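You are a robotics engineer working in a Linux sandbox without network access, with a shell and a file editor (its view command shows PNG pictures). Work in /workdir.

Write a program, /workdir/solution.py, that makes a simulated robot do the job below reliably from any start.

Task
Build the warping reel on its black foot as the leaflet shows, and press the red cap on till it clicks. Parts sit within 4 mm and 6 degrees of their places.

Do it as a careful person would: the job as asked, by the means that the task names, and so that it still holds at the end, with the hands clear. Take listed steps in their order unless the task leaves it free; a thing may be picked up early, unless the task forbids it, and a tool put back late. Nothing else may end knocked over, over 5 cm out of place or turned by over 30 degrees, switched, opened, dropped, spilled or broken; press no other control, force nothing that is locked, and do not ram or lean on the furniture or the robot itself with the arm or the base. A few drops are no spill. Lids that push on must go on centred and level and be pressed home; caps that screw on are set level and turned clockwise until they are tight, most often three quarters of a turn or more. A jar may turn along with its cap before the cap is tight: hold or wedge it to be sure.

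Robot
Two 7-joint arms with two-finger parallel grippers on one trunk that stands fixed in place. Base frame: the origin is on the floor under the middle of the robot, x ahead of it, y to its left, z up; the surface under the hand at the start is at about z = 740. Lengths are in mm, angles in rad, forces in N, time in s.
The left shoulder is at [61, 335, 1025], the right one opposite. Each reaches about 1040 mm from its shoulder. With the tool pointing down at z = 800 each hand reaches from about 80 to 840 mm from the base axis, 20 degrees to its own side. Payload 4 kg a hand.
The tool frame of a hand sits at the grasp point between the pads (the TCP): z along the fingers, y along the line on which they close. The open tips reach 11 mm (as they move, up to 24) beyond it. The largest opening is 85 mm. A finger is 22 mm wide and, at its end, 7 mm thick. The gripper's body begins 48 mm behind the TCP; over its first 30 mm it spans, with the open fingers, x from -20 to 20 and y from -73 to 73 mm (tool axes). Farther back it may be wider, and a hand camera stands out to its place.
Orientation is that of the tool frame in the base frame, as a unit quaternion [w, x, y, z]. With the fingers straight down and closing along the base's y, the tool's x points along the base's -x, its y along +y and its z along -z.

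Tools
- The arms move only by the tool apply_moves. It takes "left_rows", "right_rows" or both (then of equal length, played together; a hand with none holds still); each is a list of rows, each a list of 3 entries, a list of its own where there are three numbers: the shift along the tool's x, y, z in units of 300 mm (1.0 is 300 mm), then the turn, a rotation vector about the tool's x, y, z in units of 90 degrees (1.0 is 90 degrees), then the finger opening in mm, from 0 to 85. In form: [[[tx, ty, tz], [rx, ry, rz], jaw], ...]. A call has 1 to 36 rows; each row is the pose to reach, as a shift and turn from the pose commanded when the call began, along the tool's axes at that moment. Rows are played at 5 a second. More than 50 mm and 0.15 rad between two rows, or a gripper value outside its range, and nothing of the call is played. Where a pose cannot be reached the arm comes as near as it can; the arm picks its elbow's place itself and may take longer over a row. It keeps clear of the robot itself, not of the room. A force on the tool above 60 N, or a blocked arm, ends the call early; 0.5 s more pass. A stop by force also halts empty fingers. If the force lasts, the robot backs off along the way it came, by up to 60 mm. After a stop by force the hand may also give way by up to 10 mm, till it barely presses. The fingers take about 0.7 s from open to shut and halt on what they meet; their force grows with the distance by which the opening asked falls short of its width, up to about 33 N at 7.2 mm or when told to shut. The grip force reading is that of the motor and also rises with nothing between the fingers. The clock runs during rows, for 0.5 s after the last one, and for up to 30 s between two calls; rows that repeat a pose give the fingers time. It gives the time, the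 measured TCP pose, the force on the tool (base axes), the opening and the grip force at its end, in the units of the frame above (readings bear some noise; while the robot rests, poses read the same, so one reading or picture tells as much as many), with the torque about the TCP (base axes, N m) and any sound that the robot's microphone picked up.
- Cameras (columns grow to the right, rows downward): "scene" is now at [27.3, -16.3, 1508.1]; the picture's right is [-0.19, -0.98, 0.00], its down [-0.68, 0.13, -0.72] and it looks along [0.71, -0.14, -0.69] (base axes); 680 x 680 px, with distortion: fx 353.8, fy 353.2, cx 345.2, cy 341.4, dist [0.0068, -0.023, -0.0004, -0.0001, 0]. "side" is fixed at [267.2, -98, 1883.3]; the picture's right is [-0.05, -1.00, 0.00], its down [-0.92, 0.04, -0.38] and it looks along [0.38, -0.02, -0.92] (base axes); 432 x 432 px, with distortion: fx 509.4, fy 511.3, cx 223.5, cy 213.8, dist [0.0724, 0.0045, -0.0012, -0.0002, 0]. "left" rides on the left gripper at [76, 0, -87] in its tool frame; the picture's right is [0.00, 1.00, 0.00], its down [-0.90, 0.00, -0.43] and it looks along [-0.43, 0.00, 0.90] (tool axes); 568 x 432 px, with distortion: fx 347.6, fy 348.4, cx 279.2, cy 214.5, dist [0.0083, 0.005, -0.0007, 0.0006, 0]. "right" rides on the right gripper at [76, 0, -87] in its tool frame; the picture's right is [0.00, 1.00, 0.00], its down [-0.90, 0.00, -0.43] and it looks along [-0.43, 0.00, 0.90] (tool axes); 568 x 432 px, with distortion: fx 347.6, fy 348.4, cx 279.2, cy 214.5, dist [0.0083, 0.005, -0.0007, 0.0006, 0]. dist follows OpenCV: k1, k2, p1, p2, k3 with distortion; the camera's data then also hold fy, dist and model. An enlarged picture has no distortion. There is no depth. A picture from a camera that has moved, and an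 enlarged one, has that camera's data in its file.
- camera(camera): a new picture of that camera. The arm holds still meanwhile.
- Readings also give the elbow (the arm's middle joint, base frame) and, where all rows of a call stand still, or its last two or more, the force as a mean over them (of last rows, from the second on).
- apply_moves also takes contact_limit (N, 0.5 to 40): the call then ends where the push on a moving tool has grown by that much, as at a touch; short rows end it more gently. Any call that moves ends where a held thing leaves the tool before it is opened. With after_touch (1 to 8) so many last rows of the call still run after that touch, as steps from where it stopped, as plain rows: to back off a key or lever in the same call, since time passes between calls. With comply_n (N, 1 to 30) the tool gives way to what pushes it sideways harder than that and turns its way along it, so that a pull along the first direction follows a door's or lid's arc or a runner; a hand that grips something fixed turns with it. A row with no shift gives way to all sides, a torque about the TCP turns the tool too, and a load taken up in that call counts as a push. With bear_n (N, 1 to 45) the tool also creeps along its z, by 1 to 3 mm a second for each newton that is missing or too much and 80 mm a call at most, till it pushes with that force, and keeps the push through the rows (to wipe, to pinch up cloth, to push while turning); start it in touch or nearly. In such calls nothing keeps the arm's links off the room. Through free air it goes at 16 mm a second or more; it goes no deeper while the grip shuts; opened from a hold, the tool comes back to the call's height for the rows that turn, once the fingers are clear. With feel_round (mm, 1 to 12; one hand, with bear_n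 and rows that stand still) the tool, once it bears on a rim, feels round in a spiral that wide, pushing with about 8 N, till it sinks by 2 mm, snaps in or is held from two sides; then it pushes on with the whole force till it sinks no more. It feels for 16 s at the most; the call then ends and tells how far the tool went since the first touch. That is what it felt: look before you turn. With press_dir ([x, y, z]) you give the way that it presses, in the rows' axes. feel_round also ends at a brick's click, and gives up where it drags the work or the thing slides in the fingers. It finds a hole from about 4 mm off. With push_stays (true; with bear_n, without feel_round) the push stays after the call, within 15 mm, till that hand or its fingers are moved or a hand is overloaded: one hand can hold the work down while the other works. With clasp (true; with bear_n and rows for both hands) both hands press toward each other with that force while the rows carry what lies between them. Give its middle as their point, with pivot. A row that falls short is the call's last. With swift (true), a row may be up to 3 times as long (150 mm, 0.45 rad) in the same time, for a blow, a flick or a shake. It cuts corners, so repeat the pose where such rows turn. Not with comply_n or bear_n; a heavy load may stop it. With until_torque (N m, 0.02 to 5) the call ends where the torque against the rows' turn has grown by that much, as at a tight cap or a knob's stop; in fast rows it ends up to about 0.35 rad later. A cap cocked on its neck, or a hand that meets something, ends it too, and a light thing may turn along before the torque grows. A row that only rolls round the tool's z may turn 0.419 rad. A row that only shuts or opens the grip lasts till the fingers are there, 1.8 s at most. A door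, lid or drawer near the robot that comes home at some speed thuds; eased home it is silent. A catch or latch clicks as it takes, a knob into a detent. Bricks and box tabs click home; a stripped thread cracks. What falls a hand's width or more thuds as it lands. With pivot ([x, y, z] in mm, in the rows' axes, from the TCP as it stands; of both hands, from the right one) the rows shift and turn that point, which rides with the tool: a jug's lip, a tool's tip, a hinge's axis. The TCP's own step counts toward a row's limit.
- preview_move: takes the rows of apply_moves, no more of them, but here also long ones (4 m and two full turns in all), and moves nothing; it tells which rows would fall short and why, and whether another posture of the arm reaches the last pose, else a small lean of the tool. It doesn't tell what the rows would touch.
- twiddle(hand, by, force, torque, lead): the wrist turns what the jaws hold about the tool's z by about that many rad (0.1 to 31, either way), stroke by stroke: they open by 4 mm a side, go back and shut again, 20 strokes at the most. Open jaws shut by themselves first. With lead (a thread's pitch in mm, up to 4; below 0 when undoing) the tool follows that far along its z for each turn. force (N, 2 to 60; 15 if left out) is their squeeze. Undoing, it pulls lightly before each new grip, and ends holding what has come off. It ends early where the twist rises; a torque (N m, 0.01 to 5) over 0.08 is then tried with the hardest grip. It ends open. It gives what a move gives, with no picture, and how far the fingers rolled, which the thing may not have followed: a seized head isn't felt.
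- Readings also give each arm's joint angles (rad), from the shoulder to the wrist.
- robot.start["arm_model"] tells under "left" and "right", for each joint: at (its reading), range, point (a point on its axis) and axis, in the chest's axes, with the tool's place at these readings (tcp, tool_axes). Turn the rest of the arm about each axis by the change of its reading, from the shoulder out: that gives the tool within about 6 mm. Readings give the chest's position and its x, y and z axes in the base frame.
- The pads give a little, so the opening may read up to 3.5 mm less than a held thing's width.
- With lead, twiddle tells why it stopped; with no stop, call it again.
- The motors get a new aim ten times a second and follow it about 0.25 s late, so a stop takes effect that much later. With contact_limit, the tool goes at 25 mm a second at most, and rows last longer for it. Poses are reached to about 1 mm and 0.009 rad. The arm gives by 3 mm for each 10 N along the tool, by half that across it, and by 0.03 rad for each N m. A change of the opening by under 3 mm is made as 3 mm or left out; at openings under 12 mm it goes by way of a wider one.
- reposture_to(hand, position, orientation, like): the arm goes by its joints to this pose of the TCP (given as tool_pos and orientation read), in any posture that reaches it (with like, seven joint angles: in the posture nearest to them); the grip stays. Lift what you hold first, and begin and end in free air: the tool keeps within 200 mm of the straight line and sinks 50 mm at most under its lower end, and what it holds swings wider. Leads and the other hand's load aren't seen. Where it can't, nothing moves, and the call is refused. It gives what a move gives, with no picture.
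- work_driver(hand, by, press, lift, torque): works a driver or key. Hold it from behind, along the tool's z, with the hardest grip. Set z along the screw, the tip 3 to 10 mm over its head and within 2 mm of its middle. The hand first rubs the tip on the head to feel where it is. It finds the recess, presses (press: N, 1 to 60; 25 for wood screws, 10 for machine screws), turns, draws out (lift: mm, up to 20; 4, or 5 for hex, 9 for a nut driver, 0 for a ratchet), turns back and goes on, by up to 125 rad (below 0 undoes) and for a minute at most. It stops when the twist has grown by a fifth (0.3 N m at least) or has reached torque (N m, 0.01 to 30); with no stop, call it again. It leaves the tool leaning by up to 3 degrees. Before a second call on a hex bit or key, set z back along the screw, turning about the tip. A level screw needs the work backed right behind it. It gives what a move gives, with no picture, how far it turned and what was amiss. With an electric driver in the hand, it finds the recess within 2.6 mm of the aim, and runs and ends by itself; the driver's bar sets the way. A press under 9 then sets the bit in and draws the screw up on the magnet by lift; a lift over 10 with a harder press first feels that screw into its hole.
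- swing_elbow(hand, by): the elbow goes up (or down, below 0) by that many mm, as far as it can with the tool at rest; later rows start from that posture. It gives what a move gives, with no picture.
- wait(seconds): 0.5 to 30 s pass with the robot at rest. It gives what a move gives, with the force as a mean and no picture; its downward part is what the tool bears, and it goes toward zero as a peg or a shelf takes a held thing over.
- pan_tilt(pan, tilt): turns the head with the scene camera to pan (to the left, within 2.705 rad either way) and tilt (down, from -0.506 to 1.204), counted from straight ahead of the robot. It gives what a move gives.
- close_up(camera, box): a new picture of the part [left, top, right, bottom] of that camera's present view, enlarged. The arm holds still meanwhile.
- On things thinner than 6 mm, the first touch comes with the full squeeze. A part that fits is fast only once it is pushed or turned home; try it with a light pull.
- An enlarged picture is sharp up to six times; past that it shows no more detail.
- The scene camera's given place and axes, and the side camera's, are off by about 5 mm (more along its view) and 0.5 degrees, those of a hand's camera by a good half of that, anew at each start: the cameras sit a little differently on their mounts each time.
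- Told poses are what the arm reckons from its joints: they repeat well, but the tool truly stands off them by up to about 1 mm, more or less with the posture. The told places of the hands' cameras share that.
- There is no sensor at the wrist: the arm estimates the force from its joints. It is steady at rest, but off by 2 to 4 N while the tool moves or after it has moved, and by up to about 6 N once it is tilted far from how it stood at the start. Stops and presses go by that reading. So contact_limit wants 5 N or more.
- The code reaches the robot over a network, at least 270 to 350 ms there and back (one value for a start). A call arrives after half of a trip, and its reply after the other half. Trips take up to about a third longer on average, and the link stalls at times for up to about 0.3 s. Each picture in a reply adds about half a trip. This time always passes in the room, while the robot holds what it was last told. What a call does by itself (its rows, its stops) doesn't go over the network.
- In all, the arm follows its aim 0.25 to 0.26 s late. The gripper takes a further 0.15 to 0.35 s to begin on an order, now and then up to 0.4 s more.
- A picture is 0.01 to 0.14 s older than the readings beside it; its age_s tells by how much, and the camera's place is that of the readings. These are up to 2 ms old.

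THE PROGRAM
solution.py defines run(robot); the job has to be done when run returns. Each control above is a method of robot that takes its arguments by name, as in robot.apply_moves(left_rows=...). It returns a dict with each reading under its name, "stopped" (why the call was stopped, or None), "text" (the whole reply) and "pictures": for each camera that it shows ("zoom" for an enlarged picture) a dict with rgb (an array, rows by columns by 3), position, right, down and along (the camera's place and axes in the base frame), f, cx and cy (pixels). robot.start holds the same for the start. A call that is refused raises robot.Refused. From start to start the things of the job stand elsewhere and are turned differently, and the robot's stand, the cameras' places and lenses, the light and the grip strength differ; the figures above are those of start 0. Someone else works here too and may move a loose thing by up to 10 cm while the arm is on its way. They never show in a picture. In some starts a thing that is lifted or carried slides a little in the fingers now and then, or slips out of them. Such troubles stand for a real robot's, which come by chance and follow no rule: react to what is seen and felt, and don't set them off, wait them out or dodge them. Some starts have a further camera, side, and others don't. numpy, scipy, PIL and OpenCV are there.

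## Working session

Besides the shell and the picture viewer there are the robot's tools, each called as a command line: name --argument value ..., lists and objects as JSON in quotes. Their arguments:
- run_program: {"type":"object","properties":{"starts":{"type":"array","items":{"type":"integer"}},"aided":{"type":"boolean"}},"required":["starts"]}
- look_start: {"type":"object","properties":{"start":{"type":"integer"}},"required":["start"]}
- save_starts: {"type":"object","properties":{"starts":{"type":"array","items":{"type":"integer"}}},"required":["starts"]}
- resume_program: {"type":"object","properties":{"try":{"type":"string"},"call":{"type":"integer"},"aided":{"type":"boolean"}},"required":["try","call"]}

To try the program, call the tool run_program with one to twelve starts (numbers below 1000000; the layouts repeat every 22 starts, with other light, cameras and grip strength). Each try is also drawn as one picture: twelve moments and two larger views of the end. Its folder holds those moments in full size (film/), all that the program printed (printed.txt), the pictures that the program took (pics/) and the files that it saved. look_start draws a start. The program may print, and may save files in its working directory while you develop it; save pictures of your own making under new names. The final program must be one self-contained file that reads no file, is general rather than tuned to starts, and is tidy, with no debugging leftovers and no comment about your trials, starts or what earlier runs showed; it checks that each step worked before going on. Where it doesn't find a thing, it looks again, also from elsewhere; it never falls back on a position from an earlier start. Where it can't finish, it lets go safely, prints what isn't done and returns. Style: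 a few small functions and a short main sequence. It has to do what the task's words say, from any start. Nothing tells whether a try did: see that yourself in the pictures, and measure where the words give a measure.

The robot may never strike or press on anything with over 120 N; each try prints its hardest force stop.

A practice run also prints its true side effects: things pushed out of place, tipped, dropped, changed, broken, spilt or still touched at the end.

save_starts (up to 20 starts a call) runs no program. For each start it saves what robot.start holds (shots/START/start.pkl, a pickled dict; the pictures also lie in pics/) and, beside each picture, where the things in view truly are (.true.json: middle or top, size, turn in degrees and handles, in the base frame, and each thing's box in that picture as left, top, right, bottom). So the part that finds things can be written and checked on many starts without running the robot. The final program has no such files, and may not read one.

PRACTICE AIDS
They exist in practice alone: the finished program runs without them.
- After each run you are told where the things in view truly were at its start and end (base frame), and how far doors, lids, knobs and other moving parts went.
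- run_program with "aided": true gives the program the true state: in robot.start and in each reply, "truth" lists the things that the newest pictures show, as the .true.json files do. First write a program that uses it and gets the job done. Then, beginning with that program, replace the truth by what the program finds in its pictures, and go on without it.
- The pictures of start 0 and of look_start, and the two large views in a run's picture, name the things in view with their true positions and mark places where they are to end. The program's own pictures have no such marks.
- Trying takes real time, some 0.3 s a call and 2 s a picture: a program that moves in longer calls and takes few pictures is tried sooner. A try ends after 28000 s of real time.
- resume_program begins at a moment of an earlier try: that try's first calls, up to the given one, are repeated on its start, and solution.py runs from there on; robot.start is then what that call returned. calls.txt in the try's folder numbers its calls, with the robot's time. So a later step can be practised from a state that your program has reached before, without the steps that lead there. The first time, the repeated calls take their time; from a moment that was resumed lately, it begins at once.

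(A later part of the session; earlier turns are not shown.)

```bash
cd /workdir; grep "^\[" runs/023_start10/printed.txt | cut -c1-220 | head -150; ls runs/023_start10 | head -80; cat dev/footer.py
```

```text
[28s #6] fixtures foot [598.5, -152.6, 740.0] yaw 0.0 lean [0.0, 0.0] x [771.7, -162.7, 740.0] yaw -1.7 lean [-0.0, -0.0]
[28s #7]    fit follow_foot foot [598.2, -152.6, 740.0] yaw 0.0 lean [0.0, 0.0] True 0.71
[28s #7] scan 1 cross arm 
[28s #7]       cross arm [611.5, 96.6, 755.0] yaw -6.1 lean [-0.0, -0.0] DOWN False 0.88
[28s #7]       cross arm [623.2, 207.9, 755.0] yaw -6.2 lean [-0.0, -0.0] DOWN False 0.88
[28s #7]       cross arm [605.9, 41.0, 755.0] yaw -6.1 lean [0.0, -0.0] False 0.82
[28s #7]       cross arm [617.5, 152.2, 755.0] yaw -6.1 lean [0.0, 0.0] False 0.82
[28s #7]    CPU scan 2.1
[28s #7]    seated? bearing ring [594.2, -151.0, 767.9] yaw 0.0 lean [-0.4, -0.6] 0.72 0.0
[28s #7] scan 1 bearing ring 
[28s #7]       bearing ring [544.4, -421.1, 751.0] yaw -0.0 lean [-0.0, 0.0] False 0.9
[28s #7] scan 1 cap 
[28s #7]       cap [603.5, -477.3, 751.0] yaw 0.0 lean [0.0, 0.0] False 0.83
[28s #7] scan 1 stave 
[28s #7]       stave [625.7, -415.5, 824.2] yaw 10.1 lean [0.3, -0.0] False 0.69
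[28s #7]       stave [636.3, -474.9, 824.5] yaw 10.1 lean [0.4, -0.0] False 0.68
[28s #7]       stave [682.9, -405.3, 824.3] yaw 10.1 lean [0.3, 0.1] False 0.67
[28s #7]       stave [693.6, -464.5, 824.5] yaw 10.1 lean [0.3, -0.1] False 0.67
[28s #7]       rack [621.0, -446.8, 740.0] yaw 10.1 lean [-0.0, 0.0] False 0.85
[64s #14]    CPU travel 2.3
[64s #14]    travel left [0.03, 0.05, 0.06, 0.03, 0.06, 0.06, 0.02, 0.02, 0.05, 0.06, 0.01, 0.07, 0.05, 0.02, 0.03, 0.05, 0.05, 0.45] now 0.65 [-0.208, 1.021, -0.726, 1.539, 2.405, -0.583, -1.175]
[64s #15] calib left [ 2.56  0.08 -0.16] [ 0.25 -0.02 -0.  ] foot [599.0, -145.1, 740.0] yaw 0.0 lean [0.0, 0.0]
[76s #17]    travel left [-0.1, -0.09, -0.17, 0.48] now 1.03 [-1.709, 0.494, -1.566, 1.834, 0.653, 1.105, -0.557]
[103s #26] calib right [-1.99 -0.48  2.07] [ 0.17  0.02 -0.24] foot [598.1, -145.9, 740.0] yaw 0.0 lean [0.0, 0.0]
[115s #29]    fit follow_foot foot [598.1, -152.7, 740.0] yaw 0.0 lean [0.0, 0.0] True 0.72
[115s #29] scan 1 cross arm 
[115s #29]       cross arm [611.5, 96.5, 755.0] yaw -6.1 lean [-0.0, -0.0] DOWN False 0.88
[115s #29]       cross arm [623.2, 207.9, 755.0] yaw -6.2 lean [-0.0, -0.0] DOWN False 0.88
[115s #29]       cross arm [605.8, 41.0, 755.0] yaw -6.1 lean [0.0, -0.0] False 0.82
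[115s #29]       cross arm [617.4, 152.1, 755.0] yaw -6.1 lean [0.0, 0.0] False 0.82
[115s #29]    CPU scan 3.8
[115s #29]    CPU find_rack 1.5
[115s #29]    seated? bearing ring [594.1, -151.2, 768.0] yaw 0.0 lean [-0.5, -0.6] 0.72 0.0
[115s #29] scan 1 bearing ring 
[115s #29]       bearing ring [544.3, -421.2, 751.0] yaw -0.0 lean [-0.0, 0.0] False 0.91
[115s #29] scan 1 cap 
[115s #29]       cap [603.4, -477.3, 751.0] yaw 0.0 lean [0.0, 0.0] False 0.83
[115s #29] scan 1 stave 
[115s #29]       stave [625.6, -415.8, 824.2] yaw 10.1 lean [0.4, -0.0] False 0.69
[115s #29]       stave [682.9, -405.4, 824.3] yaw 10.1 lean [0.3, 0.1] False 0.68
[115s #29]       stave [636.2, -475.0, 824.4] yaw 10.1 lean [0.3, 0.0] False 0.66
[115s #29]       stave [693.5, -464.6, 824.5] yaw 10.1 lean [0.4, -0.1] False 0.68
[115s #29]       rack [620.9, -447.0, 740.0] yaw 10.1 lean [-0.0, 0.0] False 0.85
[124s #30] SAVED 0 built
[130s #34]    fit inspect rack [620.7, -438.6, 740.0] yaw 10.0 lean [0.0, -0.0] True 0.8
[130s #34]    seated? bearing ring [598.1, -145.9, 770.0] yaw 0.0 lean [0.0, 0.0] 0.0 0.0
[130s #34] scan 2 bearing ring sure
[130s #34]       bearing ring [545.4, -413.1, 751.5] yaw 0.0 lean [-0.5, 0.3] True 0.86
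[130s #34]    CPU scan 1.7
[130s #34] TAKE bearing ring [545.4, -413.1, 751.5] yaw 0.0 lean [-0.5, 0.3] at [539.2, -418.4, 768.7] head 42 tilt 55
[147s #36]    travel right [0.09, 0.07, 0.07, 0.08, 0.08, 0.45] now 1.3 [-0.49, 0.895, 0.333, 2.077, 1.515, -1.206, -0.232]
[147s #37]    fit take bearing ring [544.9, -413.0, 751.0] yaw -0.0 lean [-0.3, 0.2] True 0.94
[160s #45] took right 54.0 at [538.2, -418.3, 812.7] head 42 tilt 55 [-0.48, 0.888, 0.351, 2.075, 1.525, -1.211, -0.251]
[166s #48] held bearing ring [566.9, -191.1, 960.9] yaw 14.9 lean [0.1, -0.6] moved [-0.9  1.3 -0.1] [ 0.5  0.3 -0.1] 0.95
[166s #48]    fit follow_foot foot [597.8, -146.0, 740.0] yaw -0.0 lean [0.0, 0.0] True 0.68
[166s #48]    fit measure_seat x [598.2, -145.8, 740.0] yaw 0.0 lean [0.0, 0.0] True 0.63
[166s #48] seat [ 598.2 -145.8  770. ] at [563.0, -199.6, 977.9] head 57 tilt 55 [-0.072, 0.447, 0.204, 2.047, 1.686, -0.979, -0.805]
[176s #54] over: off [  0.   -0.  184.2]
[188s #59]    stopped: stopped in row 12 (right hand): the force on the tool changed by as much as was asked; the commanded pose now 
[192s #59]    held at [ 598.2 -145.6  770.6] [-2.3, -0.3, -0.4]
[192s #59] lowered: True off [0.  0.2 0.6] [-2.3, -0.3, -0.4]
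[195s #62]    seated? bearing ring [597.9, -145.9, 770.9] yaw 15.0 lean [1.8, 0.7] 0.83 1.0
[197s #63] SAVED 1 built
[209s #65]    travel right [-0.0, 0.01, 0.04, -0.0, 0.06, 1.18] now 1.64 [-0.091, 0.084, 0.574, 1.878, -0.103, 0.932, 0.183]
[218s #70]    fit inspect rack [620.7, -438.6, 740.0] yaw 10.0 lean [0.0, -0.0] False 0.0
[218s #70]    seated? cross arm [597.8, -145.6, 801.9] yaw -98.2 lean [-0.0, 0.4] 0.26 0.0
[218s #70] scan 2 cross arm sure
[218s #70]       cross arm [611.0, 104.0, 755.2] yaw -5.8 lean [-0.1, -0.8] DOWN True 0.88
[218s #70]       cross arm [616.7, 160.2, 754.7] yaw -5.8 lean [-0.2, -1.5] True 0.83
[218s #70]       cross arm [605.4, 48.3, 754.8] yaw -5.8 lean [0.0, 0.2] True 0.82
[218s #70]       cross arm [622.3, 215.6, 755.7] yaw -5.8 lean [0.2, 0.8] DOWN True 0.82
[218s #70]    CPU scan 8.5
[218s #70] TAKE cross arm [605.4, 48.3, 754.8] yaw -5.8 lean [0.0, 0.2] at [552.6, 53.7, 773.0] head -6 tilt 35
[229s #72]    fit take cross arm [605.3, 48.4, 754.8] yaw -5.8 lean [-0.0, 0.2] True 0.85
[239s #77] took left 25.8 at [552.3, 54.1, 818.0] head -6 tilt 35 [1.047, 0.73, 0.536, 2.005, 0.283, -0.04, -0.904]
[247s #80] held cross arm [627.5, -144.7, 964.8] yaw -85.4 lean [-0.1, -0.2] moved [ 0.1 -0.9 -0.1] [ 0.1  0.  -0.1] 0.9
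[247s #80]    fit follow_foot foot [598.9, -145.4, 740.0] yaw -0.0 lean [0.0, -0.0] True 0.81
[247s #80]    fit measure_seat x [599.0, -145.6, 740.0] yaw -0.0 lean [0.0, -0.0] True 0.66
[247s #80] seat [ 599.  -145.6  783. ] at [623.0, -91.3, 983.0] head -86 tilt 35 [-0.019, 1.134, -1.382, 1.028, 0.791, 1.115, 0.571]
[257s #86] over: off [  0.3  -0.2 176. ]
[272s #91] lowered: True off [-0.   0.4 -0.6] [1.3, 0.0, 2.8]
[275s #94]    seated? cross arm [598.7, -145.0, 782.4] yaw -85.0 lean [-0.0, 0.4] 0.82 1.0
[277s #95] SAVED 2 built
[277s #95] TAKE cross arm [611.0, 104.0, 755.2] yaw -5.8 lean [-0.1, -0.8] DOWN at [558.3, 109.6, 773.4] head -6 tilt 35
[285s #97]    fit take cross arm [610.8, 104.2, 755.1] yaw -5.8 lean [-0.2, -0.8] DOWN True 0.91
[295s #102] took left 25.8 at [558.2, 109.5, 818.3] head -6 tilt 35 [0.269, 0.695, -0.396, 2.073, 1.944, 0.503, -2.248]
[301s #105] held cross arm [596.0, -115.3, 965.3] yaw 5.0 lean [-0.6, -0.1] DOWN moved [0.3 0.5 0.4] [-0.1  0.6  0.2] 0.92
[301s #105]    fit follow_foot foot [598.7, -145.0, 740.0] yaw 0.0 lean [0.0, -0.0] True 0.83
[301s #105]    fit measure_seat x [598.7, -145.0, 740.1] yaw 0.0 lean [0.0, -0.0] True 0.69
[301s #105] seat [ 598.7 -145.   783. ] at [543.7, -120.2, 983.2] head 5 tilt 35 [0.702, 0.749, -0.557, 1.253, 1.044, 1.175, -1.58]
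[311s #111] over: off [  0.2  -0.8 176.4]
[330s #116]    PRESS {'contact_limit': 16} [ 546.2 -149.5  813.1] [ 546.2 -149.4  813.1] [-0.1, -1.9, 1.4] None
[338s #117]    PRESS {'contact_limit': 16} [ 546.2 -149.5  805.2] [ 546.6 -149.5  805. ] [-0.9, -2.7, 0.1] None
[340s #118] lowered: True off [ 0.2 -0.   1. ] [-0.2, -0.3, 4.8]
[343s #121]    seated? cross arm [599.2, -145.1, 783.1] yaw 4.9 lean [0.5, 0.4] DOWN 0.84 1.0
[346s #122] SAVED 3 built
[358s #127]    fit inspect rack [620.9, -438.4, 740.0] yaw 10.2 lean [0.0, -0.0] True 0.76
[358s #127]    seated? stave [602.1, -268.4, 852.4] yaw -0.0 lean [-2.8, -1.3] 0.61 0.81
[358s #127] scan 2 stave sure
[358s #127]       stave [625.3, -407.0, 825.4] yaw 10.2 lean [0.2, 0.1] True 0.74
[358s #127]       stave [682.7, -397.0, 825.3] yaw 10.2 lean [0.0, 0.1] True 0.72
[358s #127]       stave [692.6, -455.9, 825.4] yaw 10.2 lean [0.2, 0.2] True 0.72
[358s #127]       rack [620.9, -438.4, 740.0] yaw 10.2 lean [0.0, -0.0] False 0.76
[358s #127]    CPU scan 1.7
[358s #127] TAKE stave [625.3, -407.0, 825.4] yaw 10.2 lean [0.2, 0.1] at [622.8, -406.5, 874.7] head -8 tilt 28
[362s #129]    fit take stave [625.5, -406.4, 825.3] yaw 10.2 lean [0.2, 0.1] True 0.73
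[376s #136] took right 17.9 at [623.8, -406.4, 920.1] head -9 tilt 28 [-0.159, 0.464, -0.038, 1.827, 0.089, 0.365, -0.098]
[388s #140] held stave [569.2, -37.3, 881.1] yaw 45.1 lean [-0.1, 0.3] moved [ 0.4  2.  -0. ] [-0.3 -0.2  0. ] 0.73
[388s #140]    fit follow_foot foot [597.5, -146.6, 740.0] yaw 0.0 lean [0.0, -0.0] True 0.82
[388s #140]    fit measure_seat x [588.5, -30.2, 783.4] yaw 94.4 lean [-0.0, 0.0] True 0.73
[388s #140] seat [588.5 -30.2 852. ] at [566.9, -40.3, 930.2] head 26 tilt 28 [0.414, 0.487, -0.176, 1.759, 0.304, 0.433, -0.335]
[397s #146] over: off [ 1.1 -0.5 24.3]
[401s #147] lowered: True off [-0.2  0.5 -1. ] [-1.8, 1.6, 0.0]
[404s #150]    seated? stave [587.5, -31.0, 852.8] yaw 45.0 lean [0.1, 0.5] 0.79 1.0
[407s #151] SAVED 5 built
[407s #151] TAKE stave [682.7, -397.0, 825.3] yaw 10.2 lean [0.0, 0.1] at [679.9, -396.7, 874.6] head -3 tilt 28
[412s #153]    fit take stave [682.7, -396.2, 825.2] yaw 10.2 lean [0.1, 0.1] True 0.75
[426s #161] took right 17.5 at [679.9, -395.8, 920.1] head -3 tilt 28 [-0.211, 0.572, -0.134, 1.639, 0.099, 0.449, -0.017]
[432s #164] held stave [691.5, -142.3, 881.0] yaw 30.1 lean [0.1, 0.2] moved [-0.1  1.2  0.3] [-0.1 -0.1  0. ] 0.71
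[432s #164]    fit measure_seat x [713.0, -135.5, 782.5] yaw 5.5 lean [-0.0, 0.0] True 0.79
[432s #164] seat [ 713.  -135.5  852. ] at [688.6, -144.4, 929.9] head 17 tilt 28 [0.188, 0.623, -0.152, 1.506, 0.168, 0.532, -0.119]
[442s #170] over: off [-0.3 -0.2 25. ]
[445s #171] lowered: True off [ 0.3 -0.1 -1.1] [0.1, -0.5, -0.6]
[449s #174]    seated? stave [713.2, -134.7, 852.5] yaw 30.0 lean [0.4, 0.2] 0.76 1.0
[452s #175] SAVED 6 built
[452s #175] TAKE stave [692.6, -455.9, 825.4] yaw 10.2 lean [0.2, 0.2] at [690.0, -455.4, 874.7] head -7 tilt 28
[456s #177]    fit take stave [693.4, -455.2, 825.3] yaw 10.2 lean [0.2, 0.1] True 0.74
[472s #186] took right 17.9 at [691.2, -454.3, 919.8] head -7 tilt 28 [-0.283, 0.609, -0.108, 1.567, 0.058, 0.478, 0.038]
[479s #189] held stave [469.6, -175.1, 881.8] yaw 75.1 lean [-0.1, 0.2] moved [-0.6  1.9 -0.2] [-0.  -0.3  0. ] 0.62
[479s #189]    fit follow_foot foot [598.4, -146.6, 740.0] yaw -0.0 lean [-0.0, 0.0] True 0.76
[479s #189]    fit measure_seat x [482.7, -157.1, 783.3] yaw -174.8 lean [-0.0, 0.0] True 0.68
[479s #189] seat [ 482.7 -157.1  852. ] at [469.0, -179.0, 931.5] head 58 tilt 28 [-0.644, 0.442, -0.96, 2.075, 0.028, 0.447, 0.78]
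[489s #195] over: off [ 0.3 -0.1 25.3]
[493s #196] lowered: True off [-0.2  0.5 -1.1] [-1.3, 0.0, -0.4]
[496s #199]    seated? stave [483.8, -158.7, 853.0] yaw 75.0 lean [-0.2, 0.3] 0.75 1.0
[499s #200] SAVED 7 built
[499s #200] TAKE cross arm [616.7, 160.2, 754.7] yaw -5.8 lean [-0.2, -1.5] at [564.0, 165.1, 772.9] head -6 tilt 35
[514s #204]    fit take cross arm [616.4, 159.8, 754.8] yaw -5.8 lean [-0.2, -1.2] True 0.84
[527s #212] took left 25.8 at [563.3, 164.9, 818.3] head -6 tilt 35 [1.063, 0.81, 0.923, 2.166, 1.047, -0.426, -1.531]
[538s #216] held cross arm [628.3, -144.9, 965.0] yaw -85.0 lean [-0.1, -0.4] moved [ 0.2 -0.8  0.7] [ 0.3  0.  -0.1] 0.87
[538s #216]    fit follow_foot foot [599.0, -145.3, 740.0] yaw -0.0 lean [0.0, -0.0] True 0.84
[538s #216]    fit measure_seat x [599.0, -145.5, 740.0] yaw -0.0 lean [-0.0, -0.0] True 0.67
[538s #216] seat [ 599.  -145.5  921. ] at [623.4, -91.4, 983.2] head -85 tilt 35 [0.648, 0.813, 0.504, 1.072, 2.15, -1.218, -1.67]
[548s #222] over: off [-0.7  0.1 38.1]
[553s #223] lowered: True off [ 0.3 -0.5 -2.2] [0.9, -1.4, 1.9]
[557s #226]    seated? cross arm [598.6, -146.2, 906.9] yaw -84.3 lean [0.3, -5.6] 0.84 1.0
[557s #226] TROUBLE the cross arm doesn't sit right
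[559s #227] SAVED 7 built
[577s #230]    CPU travel 4.1
[577s #230]    travel left [0.09, 0.06, 0.06, -0.51, -0.57, 0.06, 0.13, 0.01, 0.02, -0.0, -0.71, -0.64, 0.05, 0.08, -0.11, -0.07, -0.09, -1.07, 1.67] now 1.69 [-0.532, 0.091, 0.093, 1.854, -0.044, 0.939, 0.12]
bench_122.z
bench_151.z
bench_175.z
bench_200.z
bench_227.z
bench_30.z
bench_63.z
bench_95.z
calls.txt
film
film.png
ov_007_scan.jpg
ov_029_scan.jpg
ov_034_scan.jpg
ov_037_take.jpg
ov_048_seat.jpg
ov_062_seated.jpg
ov_070_scan.jpg
ov_072_take.jpg
ov_080_seat.jpg
ov_094_seated.jpg
ov_097_take.jpg
ov_105_seat.jpg
ov_121_seated.jpg
ov_127_scan.jpg
ov_129_take.jpg
ov_140_seat.jpg
ov_150_seated.jpg
ov_153_take.jpg
ov_164_seat.jpg
ov_174_seated.jpg
ov_177_take.jpg
ov_189_seat.jpg
ov_199_seated.jpg
ov_204_take.jpg
ov_216_seat.jpg
ov_226_seated.jpg
ov_231_scan.jpg
ov_232_scan.jpg
ov_236_scan.jpg
ov_240_scan.jpg
ov_244_scan.jpg
ov_248_scan.jpg
ov_254_scan.jpg
ov_260_scan.jpg
ov_264_scan.jpg
ov_269_scan.jpg
ov_273_scan.jpg
ov_277_scan.jpg
ov_279_scan.jpg
ov_283_scan.jpg
ov_285_scan.jpg
ov_289_scan.jpg
ov_293_scan.jpg
ov_297_scan.jpg
ov_301_scan.jpg
ov_308_scan.jpg
ov_314_scan.jpg
ov_318_scan.jpg
ov_323_scan.jpg
ov_327_scan.jpg
ov_331_scan.jpg
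ov_333_take.jpg
ov_335_scan.jpg
ov_339_scan.jpg
ov_341_scan.jpg
ov_345_scan.jpg
ov_349_scan.jpg
ov_353_scan.jpg
ov_357_scan.jpg
ov_363_scan.jpg
ov_368_scan.jpg
ov_372_scan.jpg
ov_377_scan.jpg
ov_381_scan.jpg
ov_385_scan.jpg
ov_388_take.jpg
ov_398_scan.jpg
ov_402_scan.jpg
ov_404_scan.jpg


# ================================================================ DEV FOOTER
_MAXT=4; _DROPS=__DROPS__; _SAVE=__SAVE__; _STATE='__STATE__'
import time as _time, pickle as _pickle, traceback as _tb, inspect as _insp
_S = dict(n=0, bench=None, truth={}, t0=_time.time())
def _desc(t):
    return f"{t.shape.name or 'x'} {np.round(t.at,1).tolist()} yaw {bearing(t.pose[:3,0]):.1f} lean {np.round(np.degrees(np.arcsin(np.clip(t.pose[:2,2],-1,1))),1).tolist()}{'' if t.pose[2,2]>0 else ' DOWN'}"
def _log(*a):
    b=_S['bench']; print(f"[{b.left.readings.get('time',0):.0f}s #{_S['n']}]" if b else '', *a)
class _Robot:
    def __init__(s, r): s._r=r; s.start=r.start
    def __getattr__(s, name):
        f=getattr(s._r,name)
        if not callable(f) or isinstance(f,type): return f
        def g(**k):
            r=f(**k); _S['n']+=1
            if 'truth' in r: _S['truth']=r['truth']
            if r.get('stopped'): _log('   stopped:',r['stopped'][:110])
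            for key in r:
                if 'sound' in key or 'hear' in key: _log('   SOUND',repr(key),r[key],[l for l in r['text'].splitlines() if str(r[key]) in l])
            for p in r.get('pictures',{}).values(): p['call']=_S['n']
            return r
        return g
def _ov(tag, things, views, others=()):
    ims=[]
    for view in views:
        im=np.clip(view.rgb,0,255).astype(np.uint8)[:,:,::-1].copy()
        for t in things:
            P,_=visible_edges([t],view,[o for o in list(others)+list(things) if o is not t])
            for u,v in view.pixels(P): cv2.circle(im,(int(round(u*16)),int(round(v*16))),10,(255,255,0),-1,cv2.LINE_AA,4)
        ims.append(cv2.copyMakeBorder(im,0,max(0,440-im.shape[0]),0,0,cv2.BORDER_CONSTANT))
    h=min(i.shape[0] for i in ims)
    cv2.imwrite(f"ov_{_S['n']:03d}_{tag}.jpg",np.hstack([i[:h] for i in ims]),[1,88])
_names={id(v):k for k,v in list(globals().items()) if isinstance(v,Shape)}
def _dump(tag, views, **extra):
    b=_S['bench']; T=lambda t:t and (_names[id(t.shape)],t.pose.copy(),t.sure)
    _pickle.dump(dict(tag=tag,views=[(v._call,v._corr,v._hand) for v in views],foot=T(b.foot),leaflet=T(b.leaflet),rack=T(b.rack),built=[T(t) for t in b.built],loose=[T(t) for t in b.loose],table=b.table,
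        hands={h.name:(h.pose,T(h.held),h.grip,h.correction) for h in (b.left,b.right)},truth=_S['truth'],**extra),open(f"st_{_S['n']:03d}_{tag}.pkl",'wb'))
_vi=View.__init__
def _view_init(s,picture,correction=np.eye(4),hand=()):
    _vi(s,picture,correction,hand); s._call=np.array(picture['position']).tolist()+[picture['f'],picture['cx'],picture['cy']]; s._corr=correction; s._hand=(hand[0].pose,hand[0].shape.corners[:,1].max()*2-15) if len(hand) else None
View.__init__=_view_init
def _wrap(owner,name,after=None,before=None):
    f=owner[name] if isinstance(owner,dict) else getattr(owner,name)
    def g(*a,**k):
        if before: before(*a,**k)
        r=None
        try:
            r=f(*a,**k); return r
        finally:
            if after:
                try: after(r,*a,**k)
                except Exception: _tb.print_exc()
    if isinstance(owner,dict): owner[name]=g
    else: setattr(owner,name,g)
_G=globals()
_wrap(Bench,'__init__',lambda r,b,*a:_S.update(bench=b))
_wrap(Bench,'find_fixtures',lambda r,b:_log('fixtures',_desc(b.foot),_desc(b.leaflet)))
_wrap(Bench,'calibrate',lambda r,b,h:_log('calib',h.name,np.round(h.correction[:3,3],2),np.round(turn_of(h.correction),2),_desc(b.foot)))
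def _after_scan(r,b,views,shape,sure=False):
    _log('scan',len(views),shape.name,'sure' if sure else '')
    if len(views)>1 or shape is STAVE: _ov('scan',b.things(),views)
    for t in b.loose+[b.rack]*(STAVE is shape and b.rack is not None):
        if t.shape is shape or t is b.rack: _log('     ',_desc(t),t.sure,round(likeness([t],views,b.things(but=t)),2))
_wrap(Bench,'scan',_after_scan,lambda b,views,shape,sure=False:_dump('scan_'+_names[id(shape)],views,shape=_names[id(shape)]))
def _after_fit(r,thing,views,others,*a,**k):
    who=_insp.stack()[2].function
    if who=='<genexpr>': who=_insp.stack()[3].function
    if who in ('take','measure_seat','calibrate','follow_foot','inspect'): _log('   fit',who,_desc(thing),r,round(likeness([thing],views,others),2))
    if who in ('take',): _ov(who,[thing],views,others); _dump(who,views,thing=(_names[id(thing.shape)],thing.pose))
_wrap(_G,'refit',_after_fit)
def _after_best(r,guesses,views,others,*a,**k):
    who=_insp.stack()[2].function
    if who=='spot_on_seat':
        _log('   seated?',_desc(r[0]),round(r[1],2),round(colour_share(r[0],views,others),2))
        if _insp.stack()[4].function=='put_on': _ov('seated',[r[0]],views,others); _dump('seated',views,thing=(_names[id(r[0].shape)],r[0].pose))
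_wrap(_G,'best_of',_after_best)
def _tool(p): return f"at {np.round(p[:3,3],1).tolist()} head {wrapped(bearing(p[:3,1])+90):.0f} tilt {np.degrees(np.arccos(-p[2,2])):.0f}"
_wrap(_G,'take',lambda r,b,h,t,tool:_log('took',h.name,h.width,_tool(h.pose),h.readings[h.name+'_joint angles']),lambda b,h,t,tool:_log('TAKE',_desc(t),_tool(t.pose@tool)))
def _before_held(h,views,o=()): _S['g0']=h.held.pose.copy(); _dump('held',views)
_wrap(_G,'measure_held',lambda r,h,views,o=():_log('held',_desc(h.held),'moved',np.round(h.held.at-_S['g0'][:3,3],1),np.round(turn_of(h.held.pose@inv(_S['g0'])),1),round(likeness([h.held],views,o),2)),_before_held)
_wrap(_G,'measure_seat',lambda r,b,h,views,seat:(_log('seat',r is not None and np.round(r[:3,3],1),_tool(h.pose),h.readings[h.name+'_joint angles']),_ov('seat',[h.held,b.foot]+b.built,views)))
_wrap(_G,'lower',lambda r,h,seat:_log('lowered:',r,'off',h.held and np.round(h.held.at-seat[:3,3],1),h.readings[h.name+'_ft_force']),lambda h,seat:_log('over: off',np.round(h.held.at-seat[:3,3],1)))
_wrap(_G,'let_go',lambda r,h:_log('   let go',np.round(h.pose[:3,3]-(_S['lg']@shift(z=-32))[:3,3],1)) if norm(h.pose[:3,3]-(_S['lg']@shift(z=-32))[:3,3])>2.5 else 0,lambda h:_S.update(lg=h.pose))
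def _save(r,b,shape):
    T=lambda t:t and (_names[id(t.shape)],t.pose.copy(),t.sure)
    small=lambda p:{k:(np.zeros(v.shape,np.uint8) if k=='rgb' else v) for k,v in p.items()}
    st={k:v for k,v in b.robot.start.items() if k not in ('pictures','truth')}; st['pictures']={k:small(v) for k,v in b.robot.start['pictures'].items()}
    b.left.note(b.robot.wait(seconds=0.5))
    d=dict(green=np.packbits(b.overview.colours['green']>0),ov=(b.overview.f,b.overview.centre,b.overview.pose,b.overview.rgb.shape),start=st,head=small(b.head_picture),hc=b.head_correction,table=b.table,foot=T(b.foot),leaflet=T(b.leaflet),rack=T(b.rack),built=[T(t) for t in b.built],loose=[T(t) for t in b.loose],
           hands={h.name:(h.aim,h.opening,h.correction) for h in (b.left,b.right)},n=_S['n'])
    import zlib; open(f"bench_{_S['n']}.z",'wb').write(zlib.compress(_pickle.dumps(d))); _log('SAVED',len(b.built),'built')
if _SAVE:
    _wrap(_G,'put_on',lambda r,b,h:h.held or _save(r,b,None)); _wrap(Bench,'get_ready',lambda r,b:_save(r,b,None))
if _STATE:
    import zlib,base64
    _D=_pickle.loads(zlib.decompress(base64.b64decode(_STATE))); _S['n']=_D['n']
    def _T(t):
        if not t: return None
        x=Thing(_G[t[0]],t[1]); x.sure=t[2]; return x
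    def _restore(b):
        b.head_picture,b.head_correction,b.table=_D['head'],_D['hc'],_D['table']
        b.foot,b.leaflet,b.rack=_T(_D['foot']),_T(_D['leaflet']),_T(_D['rack']); b.built=[_T(t) for t in _D['built']]; b.loose=[_T(t) for t in _D['loose']]
        if 'ov' in _D:
            v=b.overview=View.__new__(View); v.f,v.centre,v.pose,sh=_D['ov']; v.eye=v.pose[:3,3]; v.colours={'green':np.unpackbits(_D['green'])[:sh[0]*sh[1]].reshape(sh[:2]).astype(np.float32)}
        for h in (b.left,b.right): h.aim,h.opening,h.correction=_D['hands'][h.name]
    Bench.get_ready=_restore
_play=Hand.play
def _drop_play(h,poses,**k):
    b=_S['bench']; n=len(b.built)
    if h.held and _DROPS.get(n) and {'travel','line_up'}<={f.function for f in _insp.stack()}:
        i=max(1,int(len(poses)*_DROPS[n].pop(0))); _play(h,poses[:i]); _log('DROP',_desc(h.held)); h.opening=round(h.width)+15
        h.held=None; _play(h,poses[i:i+2] or poses[-1:]); h.opening=0; _play(h,[h.aim]*3)
        raise Slipped('test drop')
    ok=_play(h,poses,**k)
    if 'bear_n' in k or k.get('contact_limit')==16: _log('   PRESS',{a:v for a,v in k.items() if a!='press_dir'},np.round(poses[-1][:3,3],1),np.round(h.pose[:3,3],1),h.readings[h.name+'_ft_force'],h.readings.get('the '+h.name+' tool went since the first touch'))
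    elif not ok and h.readings['stopped'] and h.held: _log('   held at',np.round(h.held.at,1),h.readings[h.name+'_ft_force'])
    elif not ok and not h.readings['stopped']:
        m=inv(poses[-1])@h.pose; _log('   MISSED',h.name,np.round(m[:3,3],1),np.round(turn_of(m),1),h.joints.tolist(),_tool(poses[-1]),len(poses))
    return ok
Hand.play=_drop_play
def _timed(owner,name):
    t=[]
    _wrap(owner,name,lambda r,*a,**k:(lambda d:d>1.5 and _log('   CPU',name,round(d,1)))(_time.process_time()-t.pop()),lambda *a,**k:t.append(_time.process_time()))
for _o,_n in ((_G,'plan'),(Hand,'travel'),(Bench,'scan'),(Hand,'viewpoints'),(_G,'measure_held'),(_G,'find_rack'),(Bench,'seat'),(_G,'stand_by')): _timed(_o,_n)
_ea=Hand.ease
def _ease(h,poses): e=_ea(h,poses); _S.setdefault('ease',[]).append(round(float(e),2)); return e
Hand.ease=_ease
def _after_travel(r,h,*a,**k):
    e=_S.pop('ease',[]); now=h.linkage.leeway(h.joints,[h.pose],0)[0]
    if len(e)>1 or now<0.4 or min(e,default=0)<0.35: _log('   travel',h.name,e,'now',round(now,2),h.joints.tolist())
_wrap(Hand,'travel',_after_travel)
_ti=Trouble.__init__
class _Abort(Exception): pass
def _trouble(s,*a):
    _ti(s,*a); _log('TROUBLE',*a); k=len(_S['bench'].built); _S.setdefault('tr',[]).append(k)
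    if _S['tr'].count(k)>_MAXT: raise _Abort()
Trouble.__init__=_trouble
_run=run
def run(robot):
    r=_Robot(robot)
    if _STATE: r.start={**_D['start'],**{k:v for k,v in robot.start.items() if k!='pictures'}}
    try: _run(r)
    except _Abort: pass
    finally: _log('END wall',round(_time.time()-_S['t0']),'cpu',round(_time.process_time()))
```

View /workdir/runs/023_start10/ov_127_scan.jpg

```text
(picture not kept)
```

```bash
cd /workdir; cat dev/p4_hand.py; cat dev/p5_grip.py
```

```text
# ---------------------------------------------------------------- the hands

class Trouble(Exception):
    """A step went wrong, and has to be tried afresh."""


class Slipped(Trouble):
    """A part has left the fingers."""


def width_across(shape, tool):
    """How wide a part is between the fingers, given the tool's pose in the part's own axes."""
    return {RING: 54, STAVE: 18, CAP: 22}.get(shape) or (26 if abs(tool[1, 1]) > 0.7 else 18)


class Linkage:
    """The joints of an arm. It follows rows with the least turn of its joints, so its posture can be foreseen."""

    def __init__(self, model, chest):
        self.zero, self.ends = np.array(model["at"]), np.array(model["range"])
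        self.points, self.axes = carry(chest, model["point"]), unit(np.array(model["axis"])) @ chest[:3, :3].T
        self.tool = chest @ frame(model["tcp"], np.transpose(model["tool_axes"]))

    def place(self, joints):
        """The tool's pose, a point on each joint's axis, and how each joint moves the tool."""
        turns = Rotation.from_rotvec(self.axes * (joints - self.zero)[:, None]).as_matrix()
        steps = [frame(point - axes @ point, axes) for point, axes in zip(self.points, turns)]
        links = np.array(list(accumulate(steps, np.matmul)))
        tool, axes = links[-1] @ self.tool, np.einsum("kij,kj->ki", links[:, :3, :3], self.axes)
        points = np.einsum("kij,kj->ki", links[:, :3, :3], self.points) + links[:, :3, 3]
        return tool, points, np.hstack([np.cross(axes, tool[:3, 3] - points) / 300, axes])

    def leeway(self, joints, poses, sway):
        """At each of these poses, how far (in rad) the joints are from their ends and the elbow from hanging low.

        `sway` first moves the elbow aside, to allow for what can't be foreseen.
        """
        joints, leeway = joints + sway * np.linalg.svd(self.place(joints)[2].T)[2][-1], []
        for pose in poses:
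            for _ in range(2):
                tool, points, slope = self.place(joints)
                miss = np.r_[(pose - tool)[:3, 3] / 300, np.radians(turn_of(pose @ inv(tool)))]
                joints += slope @ np.linalg.solve(slope.T @ slope + 0.001 * np.eye(6), miss)
            upper_arm, reach = points[[3, 5]] - points[1]
            droop = np.radians(angle_between(np.cross(reach, upper_arm), np.cross(reach, UP)))
            room = np.minimum(joints - self.ends[:, 0], self.ends[:, 1] - joints) * (1, 1, 1, 5, 1, 3, 1)
            leeway.append(min(room.min(), 1.7 - droop))
        return np.array(leeway)


class Hand:
    """One arm with its gripper and its camera. Both hands share the newest readings."""

    def __init__(self, robot, name, readings):
        self.robot, self.name, self.readings = robot, name, readings
        self.side = 1 if name == "left" else -1
        chest = frame(readings["chest position"], np.transpose(readings["chest axes"]))
        self.linkage = Linkage(robot.start["arm_model"][name], chest)
        self.shoulder = self.linkage.points[1]
        self.aim, self.opening = self.pose, 85.0
        self.correction = np.eye(4)
        self.held, self.grip, self.heard = None, None, set()
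        self.rest = shift(400, 560 * self.side, 1030) @ pointing(30 * self.side, 15)

    @property
    def pose(self):
        w, x, y, z = self.readings[self.name + "_orientation"]
        return frame(self.readings[self.name + "_tool_pos"], Rotation.from_quat([x, y, z, w]).as_matrix())

    @property
    def width(self):
        return self.readings[self.name + "_gripper_width"]

    @property
    def joints(self):
        return np.array(self.readings[self.name + "_joint angles"])

    def note(self, reply):
        self.readings.update(reply)
        self.heard |= {sound for sound in ("snap", "click") if sound in reply["text"]}
        if self.held:
            self.held.pose = self.pose @ self.grip
        return reply

    def play(self, poses, **options):
        """Plays the poses as rows; tells whether they ran to the end."""
        rows = []
        for pose in poses:
            way = inv(self.aim) @ pose
            rows.append([list(way[:3, 3] / 300), list(turn_of(way) / 90), float(self.opening)])
        reply = self.note(self.robot.apply_moves(**{self.name + "_rows": rows}, **options))
        if not (reply["stopped"] or options) and span(poses[-1], self.pose) > 5:
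            self.note(self.robot.wait(seconds=0.5))
        miss = inv(poses[-1]) @ self.pose
        arrived = not reply["stopped"] and norm(miss[:3, 3]) < 5 and norm(turn_of(miss)) < 3
        if arrived and "bear_n" not in options:
            self.aim = poses[-1]
        elif options and "measured one" not in str(reply["stopped"]) and norm(turn_of(miss)) < 1:
            self.aim = frame(self.pose[:3, 3], poses[-1][:3, :3])
        else:
            self.aim = self.pose
        if self.held and (self.width < width_across(self.held.shape, inv(self.grip)) - 5
                          or "left the tool" in str(reply["stopped"])):
            part, self.held = self.held, None
            raise Slipped(f"the {part.shape.name} slipped out of the fingers")
        return arrived

    def move(self, *targets, step=45.0, pause=0):
        """Moves straight from pose to pose, starting and ending softly; tells whether it got there."""
        poses = []
        for start, end in zip((self.aim, *targets), targets):
            way = inv(start) @ end
            count = int(np.ceil(1.57 * max(norm(way[:3, 3]) / step, norm(turn_of(way)) / 8) - 0.01))
            poses += [between(start, end, (1 - np.cos(np.pi * (k + 1) / count)) / 2) for k in range(count)]
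            poses += [end] * (count > 0 and end is not targets[-1])
        poses += [targets[-1]] * pause
        return all(self.play(poses[k:k + 36]) for k in range(0, len(poses), 36))

    def feel_to(self, target, force, speed=25.0):
        """Moves toward a pose till the push grows by a force; tells whether the way was free."""
        count = int(np.ceil(span(self.aim, target) / (speed / 5) + 0.01))
        poses = [between(self.aim, target, (k + 1) / count) for k in range(count)]
        return all(self.play(poses[k:k + 36], contact_limit=force) for k in range(0, count, 36))

    def feel(self, way, force, speed=25.0):
        return self.feel_to(frame(way) @ self.aim, force, speed)

    def press(self, force, **options):
        """Pushes straight down with a force."""
        self.play([self.aim] * 6, bear_n=force, press_dir=list(-self.aim[2, :3]), **options)

    def wriggle(self, depth, radius=2.4):
        """Goes down on a narrow helix, so that edges which lie on each other find their gap without force."""
        steps = [turn(z=45 * k) @ shift(radius * min(k / 3, 1, (34 - k) / 3), 0, -depth * k / 34) for k in range(1, 35)]
        return self.play([frame(step[:3, 3]) @ self.aim for step in steps], contact_limit=16)

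    def settle(self, target, within=0.35):
        """Corrects what the arm's joints leave over, till the measured pose is the target."""
        for gain in (1.0, 0.8, 0.7, 0.7, 0.6):
            miss = inv(self.pose) @ target
            if norm(miss[:3, 3]) < within and norm(turn_of(miss)) < 0.4:
                return
            self.play([between(self.aim, self.aim @ miss, gain)] * 2)

    def set_fingers(self, opening):
        self.opening = opening
        self.play([self.aim] * 3)

    def facing(self, pose):
        """How far the tool is rolled from having its camera away from the shoulder."""
        return wrapped(heading_of(pose) - self.outward(pose[:3, 3] - WRIST_BEHIND * pose[:3, 2]))

    def reaches(self, pose, spare=17.0):
        """Whether the arm, with its elbow up, gets to a pose with some reach to spare."""
        wrist = pose[:3, 3] - WRIST_BEHIND * pose[:3, 2] - self.shoulder
        length = norm(wrist)
        if not 260 + spare < length < UPPER_ARM + FOREARM - spare or wrist[0] < 140:
            return False
        along = (length ** 2 + FOREARM ** 2 - UPPER_ARM ** 2) / (2 * length)
        forearm = along * unit(wrist) - np.sqrt(FOREARM ** 2 - along ** 2) * unit(UP - wrist * wrist[2] / length ** 2)
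        return angle_between(forearm, pose[:3, 2]) < 120 - spare / 2 and abs(self.facing(pose)) < 160 - spare

    def outward(self, point):
        """The heading from the shoulder to a point."""
        return bearing(point - self.shoulder)

    def solids(self, pose, opening=None):
        """The hand at a pose with what it holds, or empty with a given opening."""
        if opening is not None:
            return hand_at(pose, opening)
        if self.held:
            return [*hand_at(pose, self.width), Thing(self.held.shape, pose @ self.grip)]
        return hand_at(pose, self.opening)

    def clearance(self, pose, things, opening=None):
        """The least distance of the hand at a pose, and of what it holds, from the things and the table."""
        return min(min(solid.clearance(things), solid.lowest() - TABLE_Z) for solid in self.solids(pose, opening))

    def at_height(self, pose, height):
        """The pose with its lowest point this high over the table, drawn in as far as the arm's reach requires."""
        rise = TABLE_Z + height - min(solid.lowest() for solid in self.solids(pose))
        pose = shift(z=rise if self.held else max(rise, 0)) @ pose
        inward = unit((self.shoulder - pose[:3, 3] + WRIST_BEHIND * pose[:3, 2]) * (1, 1, 0))
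        drawn = (frame(inward * way) @ pose for way in range(0, 200, 10))
        return next((near for near in drawn if self.reaches(near)), pose)

    def ways(self, target, things):
        """The ways to the target that keep clear of the things: high with an empty hand, and low with a load."""
        start = self.aim
        ends = [(pose, self.clearance(pose, things)) for pose in (start, target)]

        def free(*poses):
            for a, b in zip(poses, poses[1:]):
                count = int(np.ceil(span(a, b) / 14))
                for k in sorted(range(1, count + 1), key=lambda k: -(k & -k)):
                    pose = between(a, b, k / count)
                    margin = min(16, *(gap - 1.5 + 0.04 * span(end, pose) for end, gap in ends))
                    if not (self.reaches(pose, 6) or span(start, pose) < 60) or self.clearance(pose, things) < margin:
                        return False
            return True

        def way_out(pose, height):
            steps = [pose @ shift(z=-way) for way in (0, 50, 110)]
            steps += [aside(pose, swing, way) for way in (50, 100, 160) for swing in (180, 135, -135, 90, -90, 0)]
            ways = ([pose, step, self.at_height(step, height)] for step in steps)
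            return next((way for way in ways if free(*way)), None)

        if span(start, target) < 260 and free(start, target):
            yield [target]
        for height in (55, 90, 130, 175, 220, 270) if self.held else (225, 270, 180, 130, 310):
            if (leave := way_out(start, height)) and (arrive := way_out(target, height)):
                yield from (leave[1:] + via + arrive[::-1] for via in self.detours(leave[-1], arrive[-1], height)
                            if free(leave[-1], *via, arrive[-1]))

    def detours(self, start, end, height):
        """Poses to pass between two others, so that the wrist can go round its straight position on either side."""
        def held(pose, swing=0, tilt=12):
            return self.at_height(frame(pose[:3, 3]) @ pointing(self.outward(pose[:3, 3]) + swing, tilt), height)

        middle = between(start, end, 0.5)
        yield from ([], [held(middle)], [held(start), held(end)])
        for swing in (45, -45):
            yield from ([held(middle, swing, 35)], [held(start, swing, 40), held(start, swing, 10), held(end)])

    def ease(self, poses):
        """The least leeway of the arm on a way, less what it lacks at the start, or else that at the end."""
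        steps = [between(a, b, share) for a, b in zip([self.aim, *poses], poses)
                 for share in np.linspace(0, 1, 2 + int(span(a, b) / 20))]
        leeway = np.min([self.linkage.leeway(self.joints, steps, sway) for sway in (-0.25, 0.25)], axis=0)
        return min(leeway.min() + max(0.45 - leeway[0], 0), leeway[-1])

    def easiest(self, target, things, onward):
        """The first way that leaves the arm in a good posture, also for the poses that follow, or else the best."""
        best, most = None, -np.inf
        for way in islice(self.ways(target, things), 18):
            ease = self.ease([*way, *onward])
            best, most = (way, ease) if ease > most + 0.05 else (best, most)
            if most > 0.35:
                break
        if best is None:
            raise Trouble(f"there is no free way for the {self.name} hand")
        return best, most

    def way_to(self, target, things, onward):
        """The way to the target. An empty hand whose arm is wound up first rises high and unwinds it."""
        way, ease = self.easiest(target, things, onward)
        if ease < 0.1 and not self.held:
            self.move(*next(self.ways(self.at_height(self.aim, 380), things), [self.aim]))
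            self.straighten()
            way, ease = self.easiest(target, things, onward)
            if ease < -0.1:
                raise Trouble(f"the {self.name} arm would run out of travel")
        return way

    def travel(self, target, things, onward=(), pause=0):
        """Goes to the target, setting out afresh if it strays without having touched anything."""
        for _ in range(2):
            if self.move(*self.way_to(target, things, onward), step=32 if self.held else 48, pause=pause):
                return
            if self.readings["stopped"]:
                break
        raise Trouble(f"the {self.name} hand was held up on its way")

    def straighten(self):
        """Goes to the rest pose by the joints, with the elbow up and the wrist unwound."""
        x, y, z, w = Rotation.from_matrix(self.rest[:3, :3]).as_quat()
        posture = [-0.6, 0.1, 0.0, 1.9, 0.0, 0.9, 0.1]
        if np.abs(self.joints - posture).max() > 0.45 and self.pose[2, 3] > TABLE_Z + 280:
            with suppress(self.robot.Refused):
                self.note(self.robot.reposture_to(hand=self.name, position=list(self.rest[:3, 3]),
                                                  orientation=[w, x, y, z], like=posture))
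                self.aim = self.pose

    def park(self, things):
        if span(self.aim, self.rest) > 20:
            self.travel(self.rest, things)
            self.straighten()

    def camera_pose(self, pose):
        return pose @ CAMERA_MOUNT @ self.correction

    def view(self, points=None):
        """A picture from the hand's camera: whole, or enlarged to show some points."""
        whole = self.robot.start["pictures"][self.name]
        part = points is not None and zoom_box(whole, self.camera_pose(self.pose), points)
        if part and part[2] - part[0] < 0.9 * whole["rgb"].shape[1]:
            picture = self.robot.close_up(camera=self.name, box=part)["pictures"]["zoom"]
        else:
            picture = self.robot.camera(camera=self.name)["pictures"][self.name]
        return View(picture, self.correction, hand_at(self.pose, self.width))

    def viewpoints(self, point, things, distances, tilts=(28, 40, 15, 55), swing=0.0, sidestep=0.0):
        """A pose from which the camera sees the point, or two that step aside by a share of the distance, or none."""
        for distance, tilt, off in product(distances, tilts, (0, 25, -25, 50, -50, 80, -80)):
            pose = pointing(self.outward(point) + swing + off, tilt)
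            camera = self.camera_pose(pose)
            pose[:3, 3] = point - camera[:3, 3] - distance * unit(camera[:3, 2] - 0.1 * camera[:3, 1])
            stands = [pose @ shift(y=y * distance) for y in {-sidestep, sidestep}]
            if all(self.reaches(stand) and self.clearance(stand, things) > 20 and not any(
                    thing.hides(np.array([point]), self.camera_pose(stand)[:3, 3], 6)[0] for thing in things
                    if thing.gap([point]) > 8) for stand in stands):
                return sorted(stands, key=lambda stand: norm(stand[:3, 3] - self.aim[:3, 3]))
        return []


def zoom_box(picture, camera_pose, points):
    """The part of a camera's picture that shows these points."""
    size, local = np.array(picture["rgb"].shape[1::-1]), carry(inv(camera_pose), points)
    pixels = picture["f"] * local[:, :2] / np.maximum(local[:, 2:], 1) + (picture["cx"], picture["cy"])
    half = size / 2 * np.clip((np.ptp(pixels, axis=0) / size).max(), 1 / 6, 1)
    middle = np.clip((pixels.min(0) + pixels.max(0)) / 2, half, size - half)
    return [int(round(value)) for value in (*(middle - half), *(middle + half))]


# ---------------------------------------------------------------- choosing grips

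HOVER = 42.0
BEST_TILT = {RING: 55, ARM: 35, STAVE: 28, CAP: 20}
TILTS = (-35, -28, -20, -8, 8, 20, 28, 35, 42, 48, 52, 55, 58)


def level_frame(thing):
    """The thing's pose, turned by quarter turns so that its z points most nearly up."""
    pose = thing.pose if thing.shape is ARM else thing.pose @ turn(z=bearing(thing.pose[2]))
    quarters = [turn(x, y) for x, y in ((0, 0), (180, 0), (90, 0), (-90, 0), (0, 90), (0, -90))]
    return max((pose @ quarter for quarter in quarters), key=lambda level: level[2, 2])


def low_grip(tilt, width, height, depth):
    """The tool's pose round a spot: the pads' lowest corner at a height, and their middle at a depth over it."""
    pose, slope = pointing(0, tilt), np.tan(np.radians(abs(tilt)))
    ahead = (min(depth / slope, 22 * np.hypot(1, slope) - depth * slope) - depth * slope) / 2 * np.sign(tilt)
    corner = carry(pose, (-11 * np.sign(tilt), 0, tip_reach(width)))
    return frame((-ahead, 0, height) - corner) @ pose


def grips(thing):
    """The ways to take a part as it lies, each as a cost and the tool's pose in the part's own axes."""
    level = inv(thing.pose) @ level_frame(thing)
    on_end = thing.shape is not ARM and abs(level[2, 2]) > 0.9
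    for heading in range(0, 360, 15 if on_end else 90):
        side = level @ turn(z=heading)
        length, width, height = np.abs(carry(inv(side), thing.shape.corners)).max(0)
        if width > 30 or (thing.shape is not ARM and abs(side[2, 1]) > 0.5):
            continue
        if height > 30:
            yield from ((0, side @ shift(z=height - 32) @ pointing(0, tilt) @ shift(z=-6)) for tilt in TILTS)
            continue
        backs = {ARM: ((0, 46), (1.5, 58), (3, 72), (5, 98)), STAVE: ((0, 44), (0, -44), (3, 0))}.get(
            thing.shape, ((0, 0),) if on_end else ((0, 0), (1, 3), (1, -3), (3, 6), (3, -6)))
        for tilt, (cost, back), lift in product(TILTS, backs, (0, 1, 2, 3) if on_end else (0, 2)):
            tool = low_grip(tilt, 2 * width, min(0.275 * height, 2.2) + lift - height, min(height, 8))
            yield cost + 1.2 * lift, side @ shift(-back) @ tool


def variants(shape, pose):
    """All the poses that look the same as this one."""
    flips = [pose, pose @ turn(x=180)] if shape in (RING, STAVE) else [pose]
    return [flip @ turn(z=spin) for flip in flips for spin in range(0, 360, 180 if shape is ARM else 15)]


def tilt_of(tool):
    """How far the fingers are tilted from straight down toward the camera's side."""
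    return np.degrees(np.arctan2(tool[2, 0], -tool[2, 2]))


def awkwardness(hand, pose, rise):
    """The cost of coming down to a pose: for a rolled wrist, a stretched or cramped arm and slanting jaws."""
    if abs(pose[2, 1]) > 0.4 or not -42 < tilt_of(pose) < 72 or not (
            hand.reaches(pose) and hand.reaches(shift(z=rise + 8) @ pose)):
        return np.inf
    stretch = norm(pose[:3, 3] - WRIST_BEHIND * pose[:3, 2] - hand.shoulder)
    return (hand.facing(pose) / 50) ** 2 + max(stretch - 670, 380 - stretch, 0) / 25 + 4 * abs(pose[2, 1])


def crowding(hand, pose, opening, things, rise):
    """The cost of the things that the open hand passes on its way straight down to a pose."""
    gap = 7.0
    for z in (0, *np.linspace(9, rise, 2 + int(rise / 30))):
        gap = min(gap, hand.clearance(shift(z=z) @ pose, things, opening) + 6.5 * (z == 0))
        if gap < (7 if z == 0 else 1.5):
            return np.inf
    return 1.5 * (7 - gap)


def cheapest(options, further_cost):
    """Of (cost, option), the least total cost and its option, working out further costs only where needed."""
    least, best = np.inf, None
    for cost, option in sorted(options, key=lambda option: option[0]):
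        if cost >= least - 0.3:
            break
        total = cost + further_cost(option)
        least, best = (total, option) if total < least else (least, best)
    return least, best


class Goal:
    """A place to bring a part to: straight down from `rise` over it, with the camera on top if it is a seat."""

    def __init__(self, shape, pose, rise, is_seat):
        self.shape, self.pose, self.rise, self.is_seat = shape, pose, rise, is_seat
        self.variants = np.array(variants(shape, pose))

    def tilt_costs(self, tool):
        """For each variant of the goal, the cost of the tilt that the tool would have there."""
        tools = (self.variants @ tool).transpose(1, 2, 0)
        tilts, level = tilt_of(tools), np.abs(tools[2, 1]) < 0.3
        if self.is_seat:
            return np.where(level & (tilts > 14) & (tilts < 72), np.abs(tilts - BEST_TILT[self.shape]) / 5, np.inf)
        return np.where(level & (tilts > -42) & (tilts < 62), 0.0, np.inf)

    def best(self, hand, tool, things):
        """The cost of bringing the part here with this grip, and the variant of the goal to take for it."""
        opening = width_across(self.shape, tool) + 10
        options = [(awkwardness(hand, pose @ tool, self.rise), pose)
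                   for cost, pose in zip(self.tilt_costs(tool), self.variants)
                   if cost < np.inf and hand.reaches(aside(pose @ tool, 180, 70 * self.is_seat, self.rise))]
        return cheapest(options, lambda pose: crowding(hand, pose @ tool, opening, things, self.rise))


def best_grip(hand, thing, tools, goal, things, balked):
    """The cost and the best of these grips with which the hand can both take the part and bring it to the goal."""
    onward, options = {}, []
    for cost, tool in tools:
        cost += goal.tilt_costs(tool).min()
        if cost < np.inf and all(span(pose, thing.pose @ tool) > 40 for pose in balked):
            options.append((cost + awkwardness(hand, thing.pose @ tool, HOVER), tool))

    def further_cost(tool):
        alike = tuple(np.round([*tool[2], norm(tool[:2, 3])], 2))
        if alike not in onward:
            onward[alike] = goal.best(hand, tool, things)[0]
        if onward[alike] == np.inf:
            return np.inf
        return onward[alike] + crowding(hand, thing.pose @ tool, width_across(thing.shape, tool) + 13, things, HOVER)

    return cheapest(options, further_cost)
```

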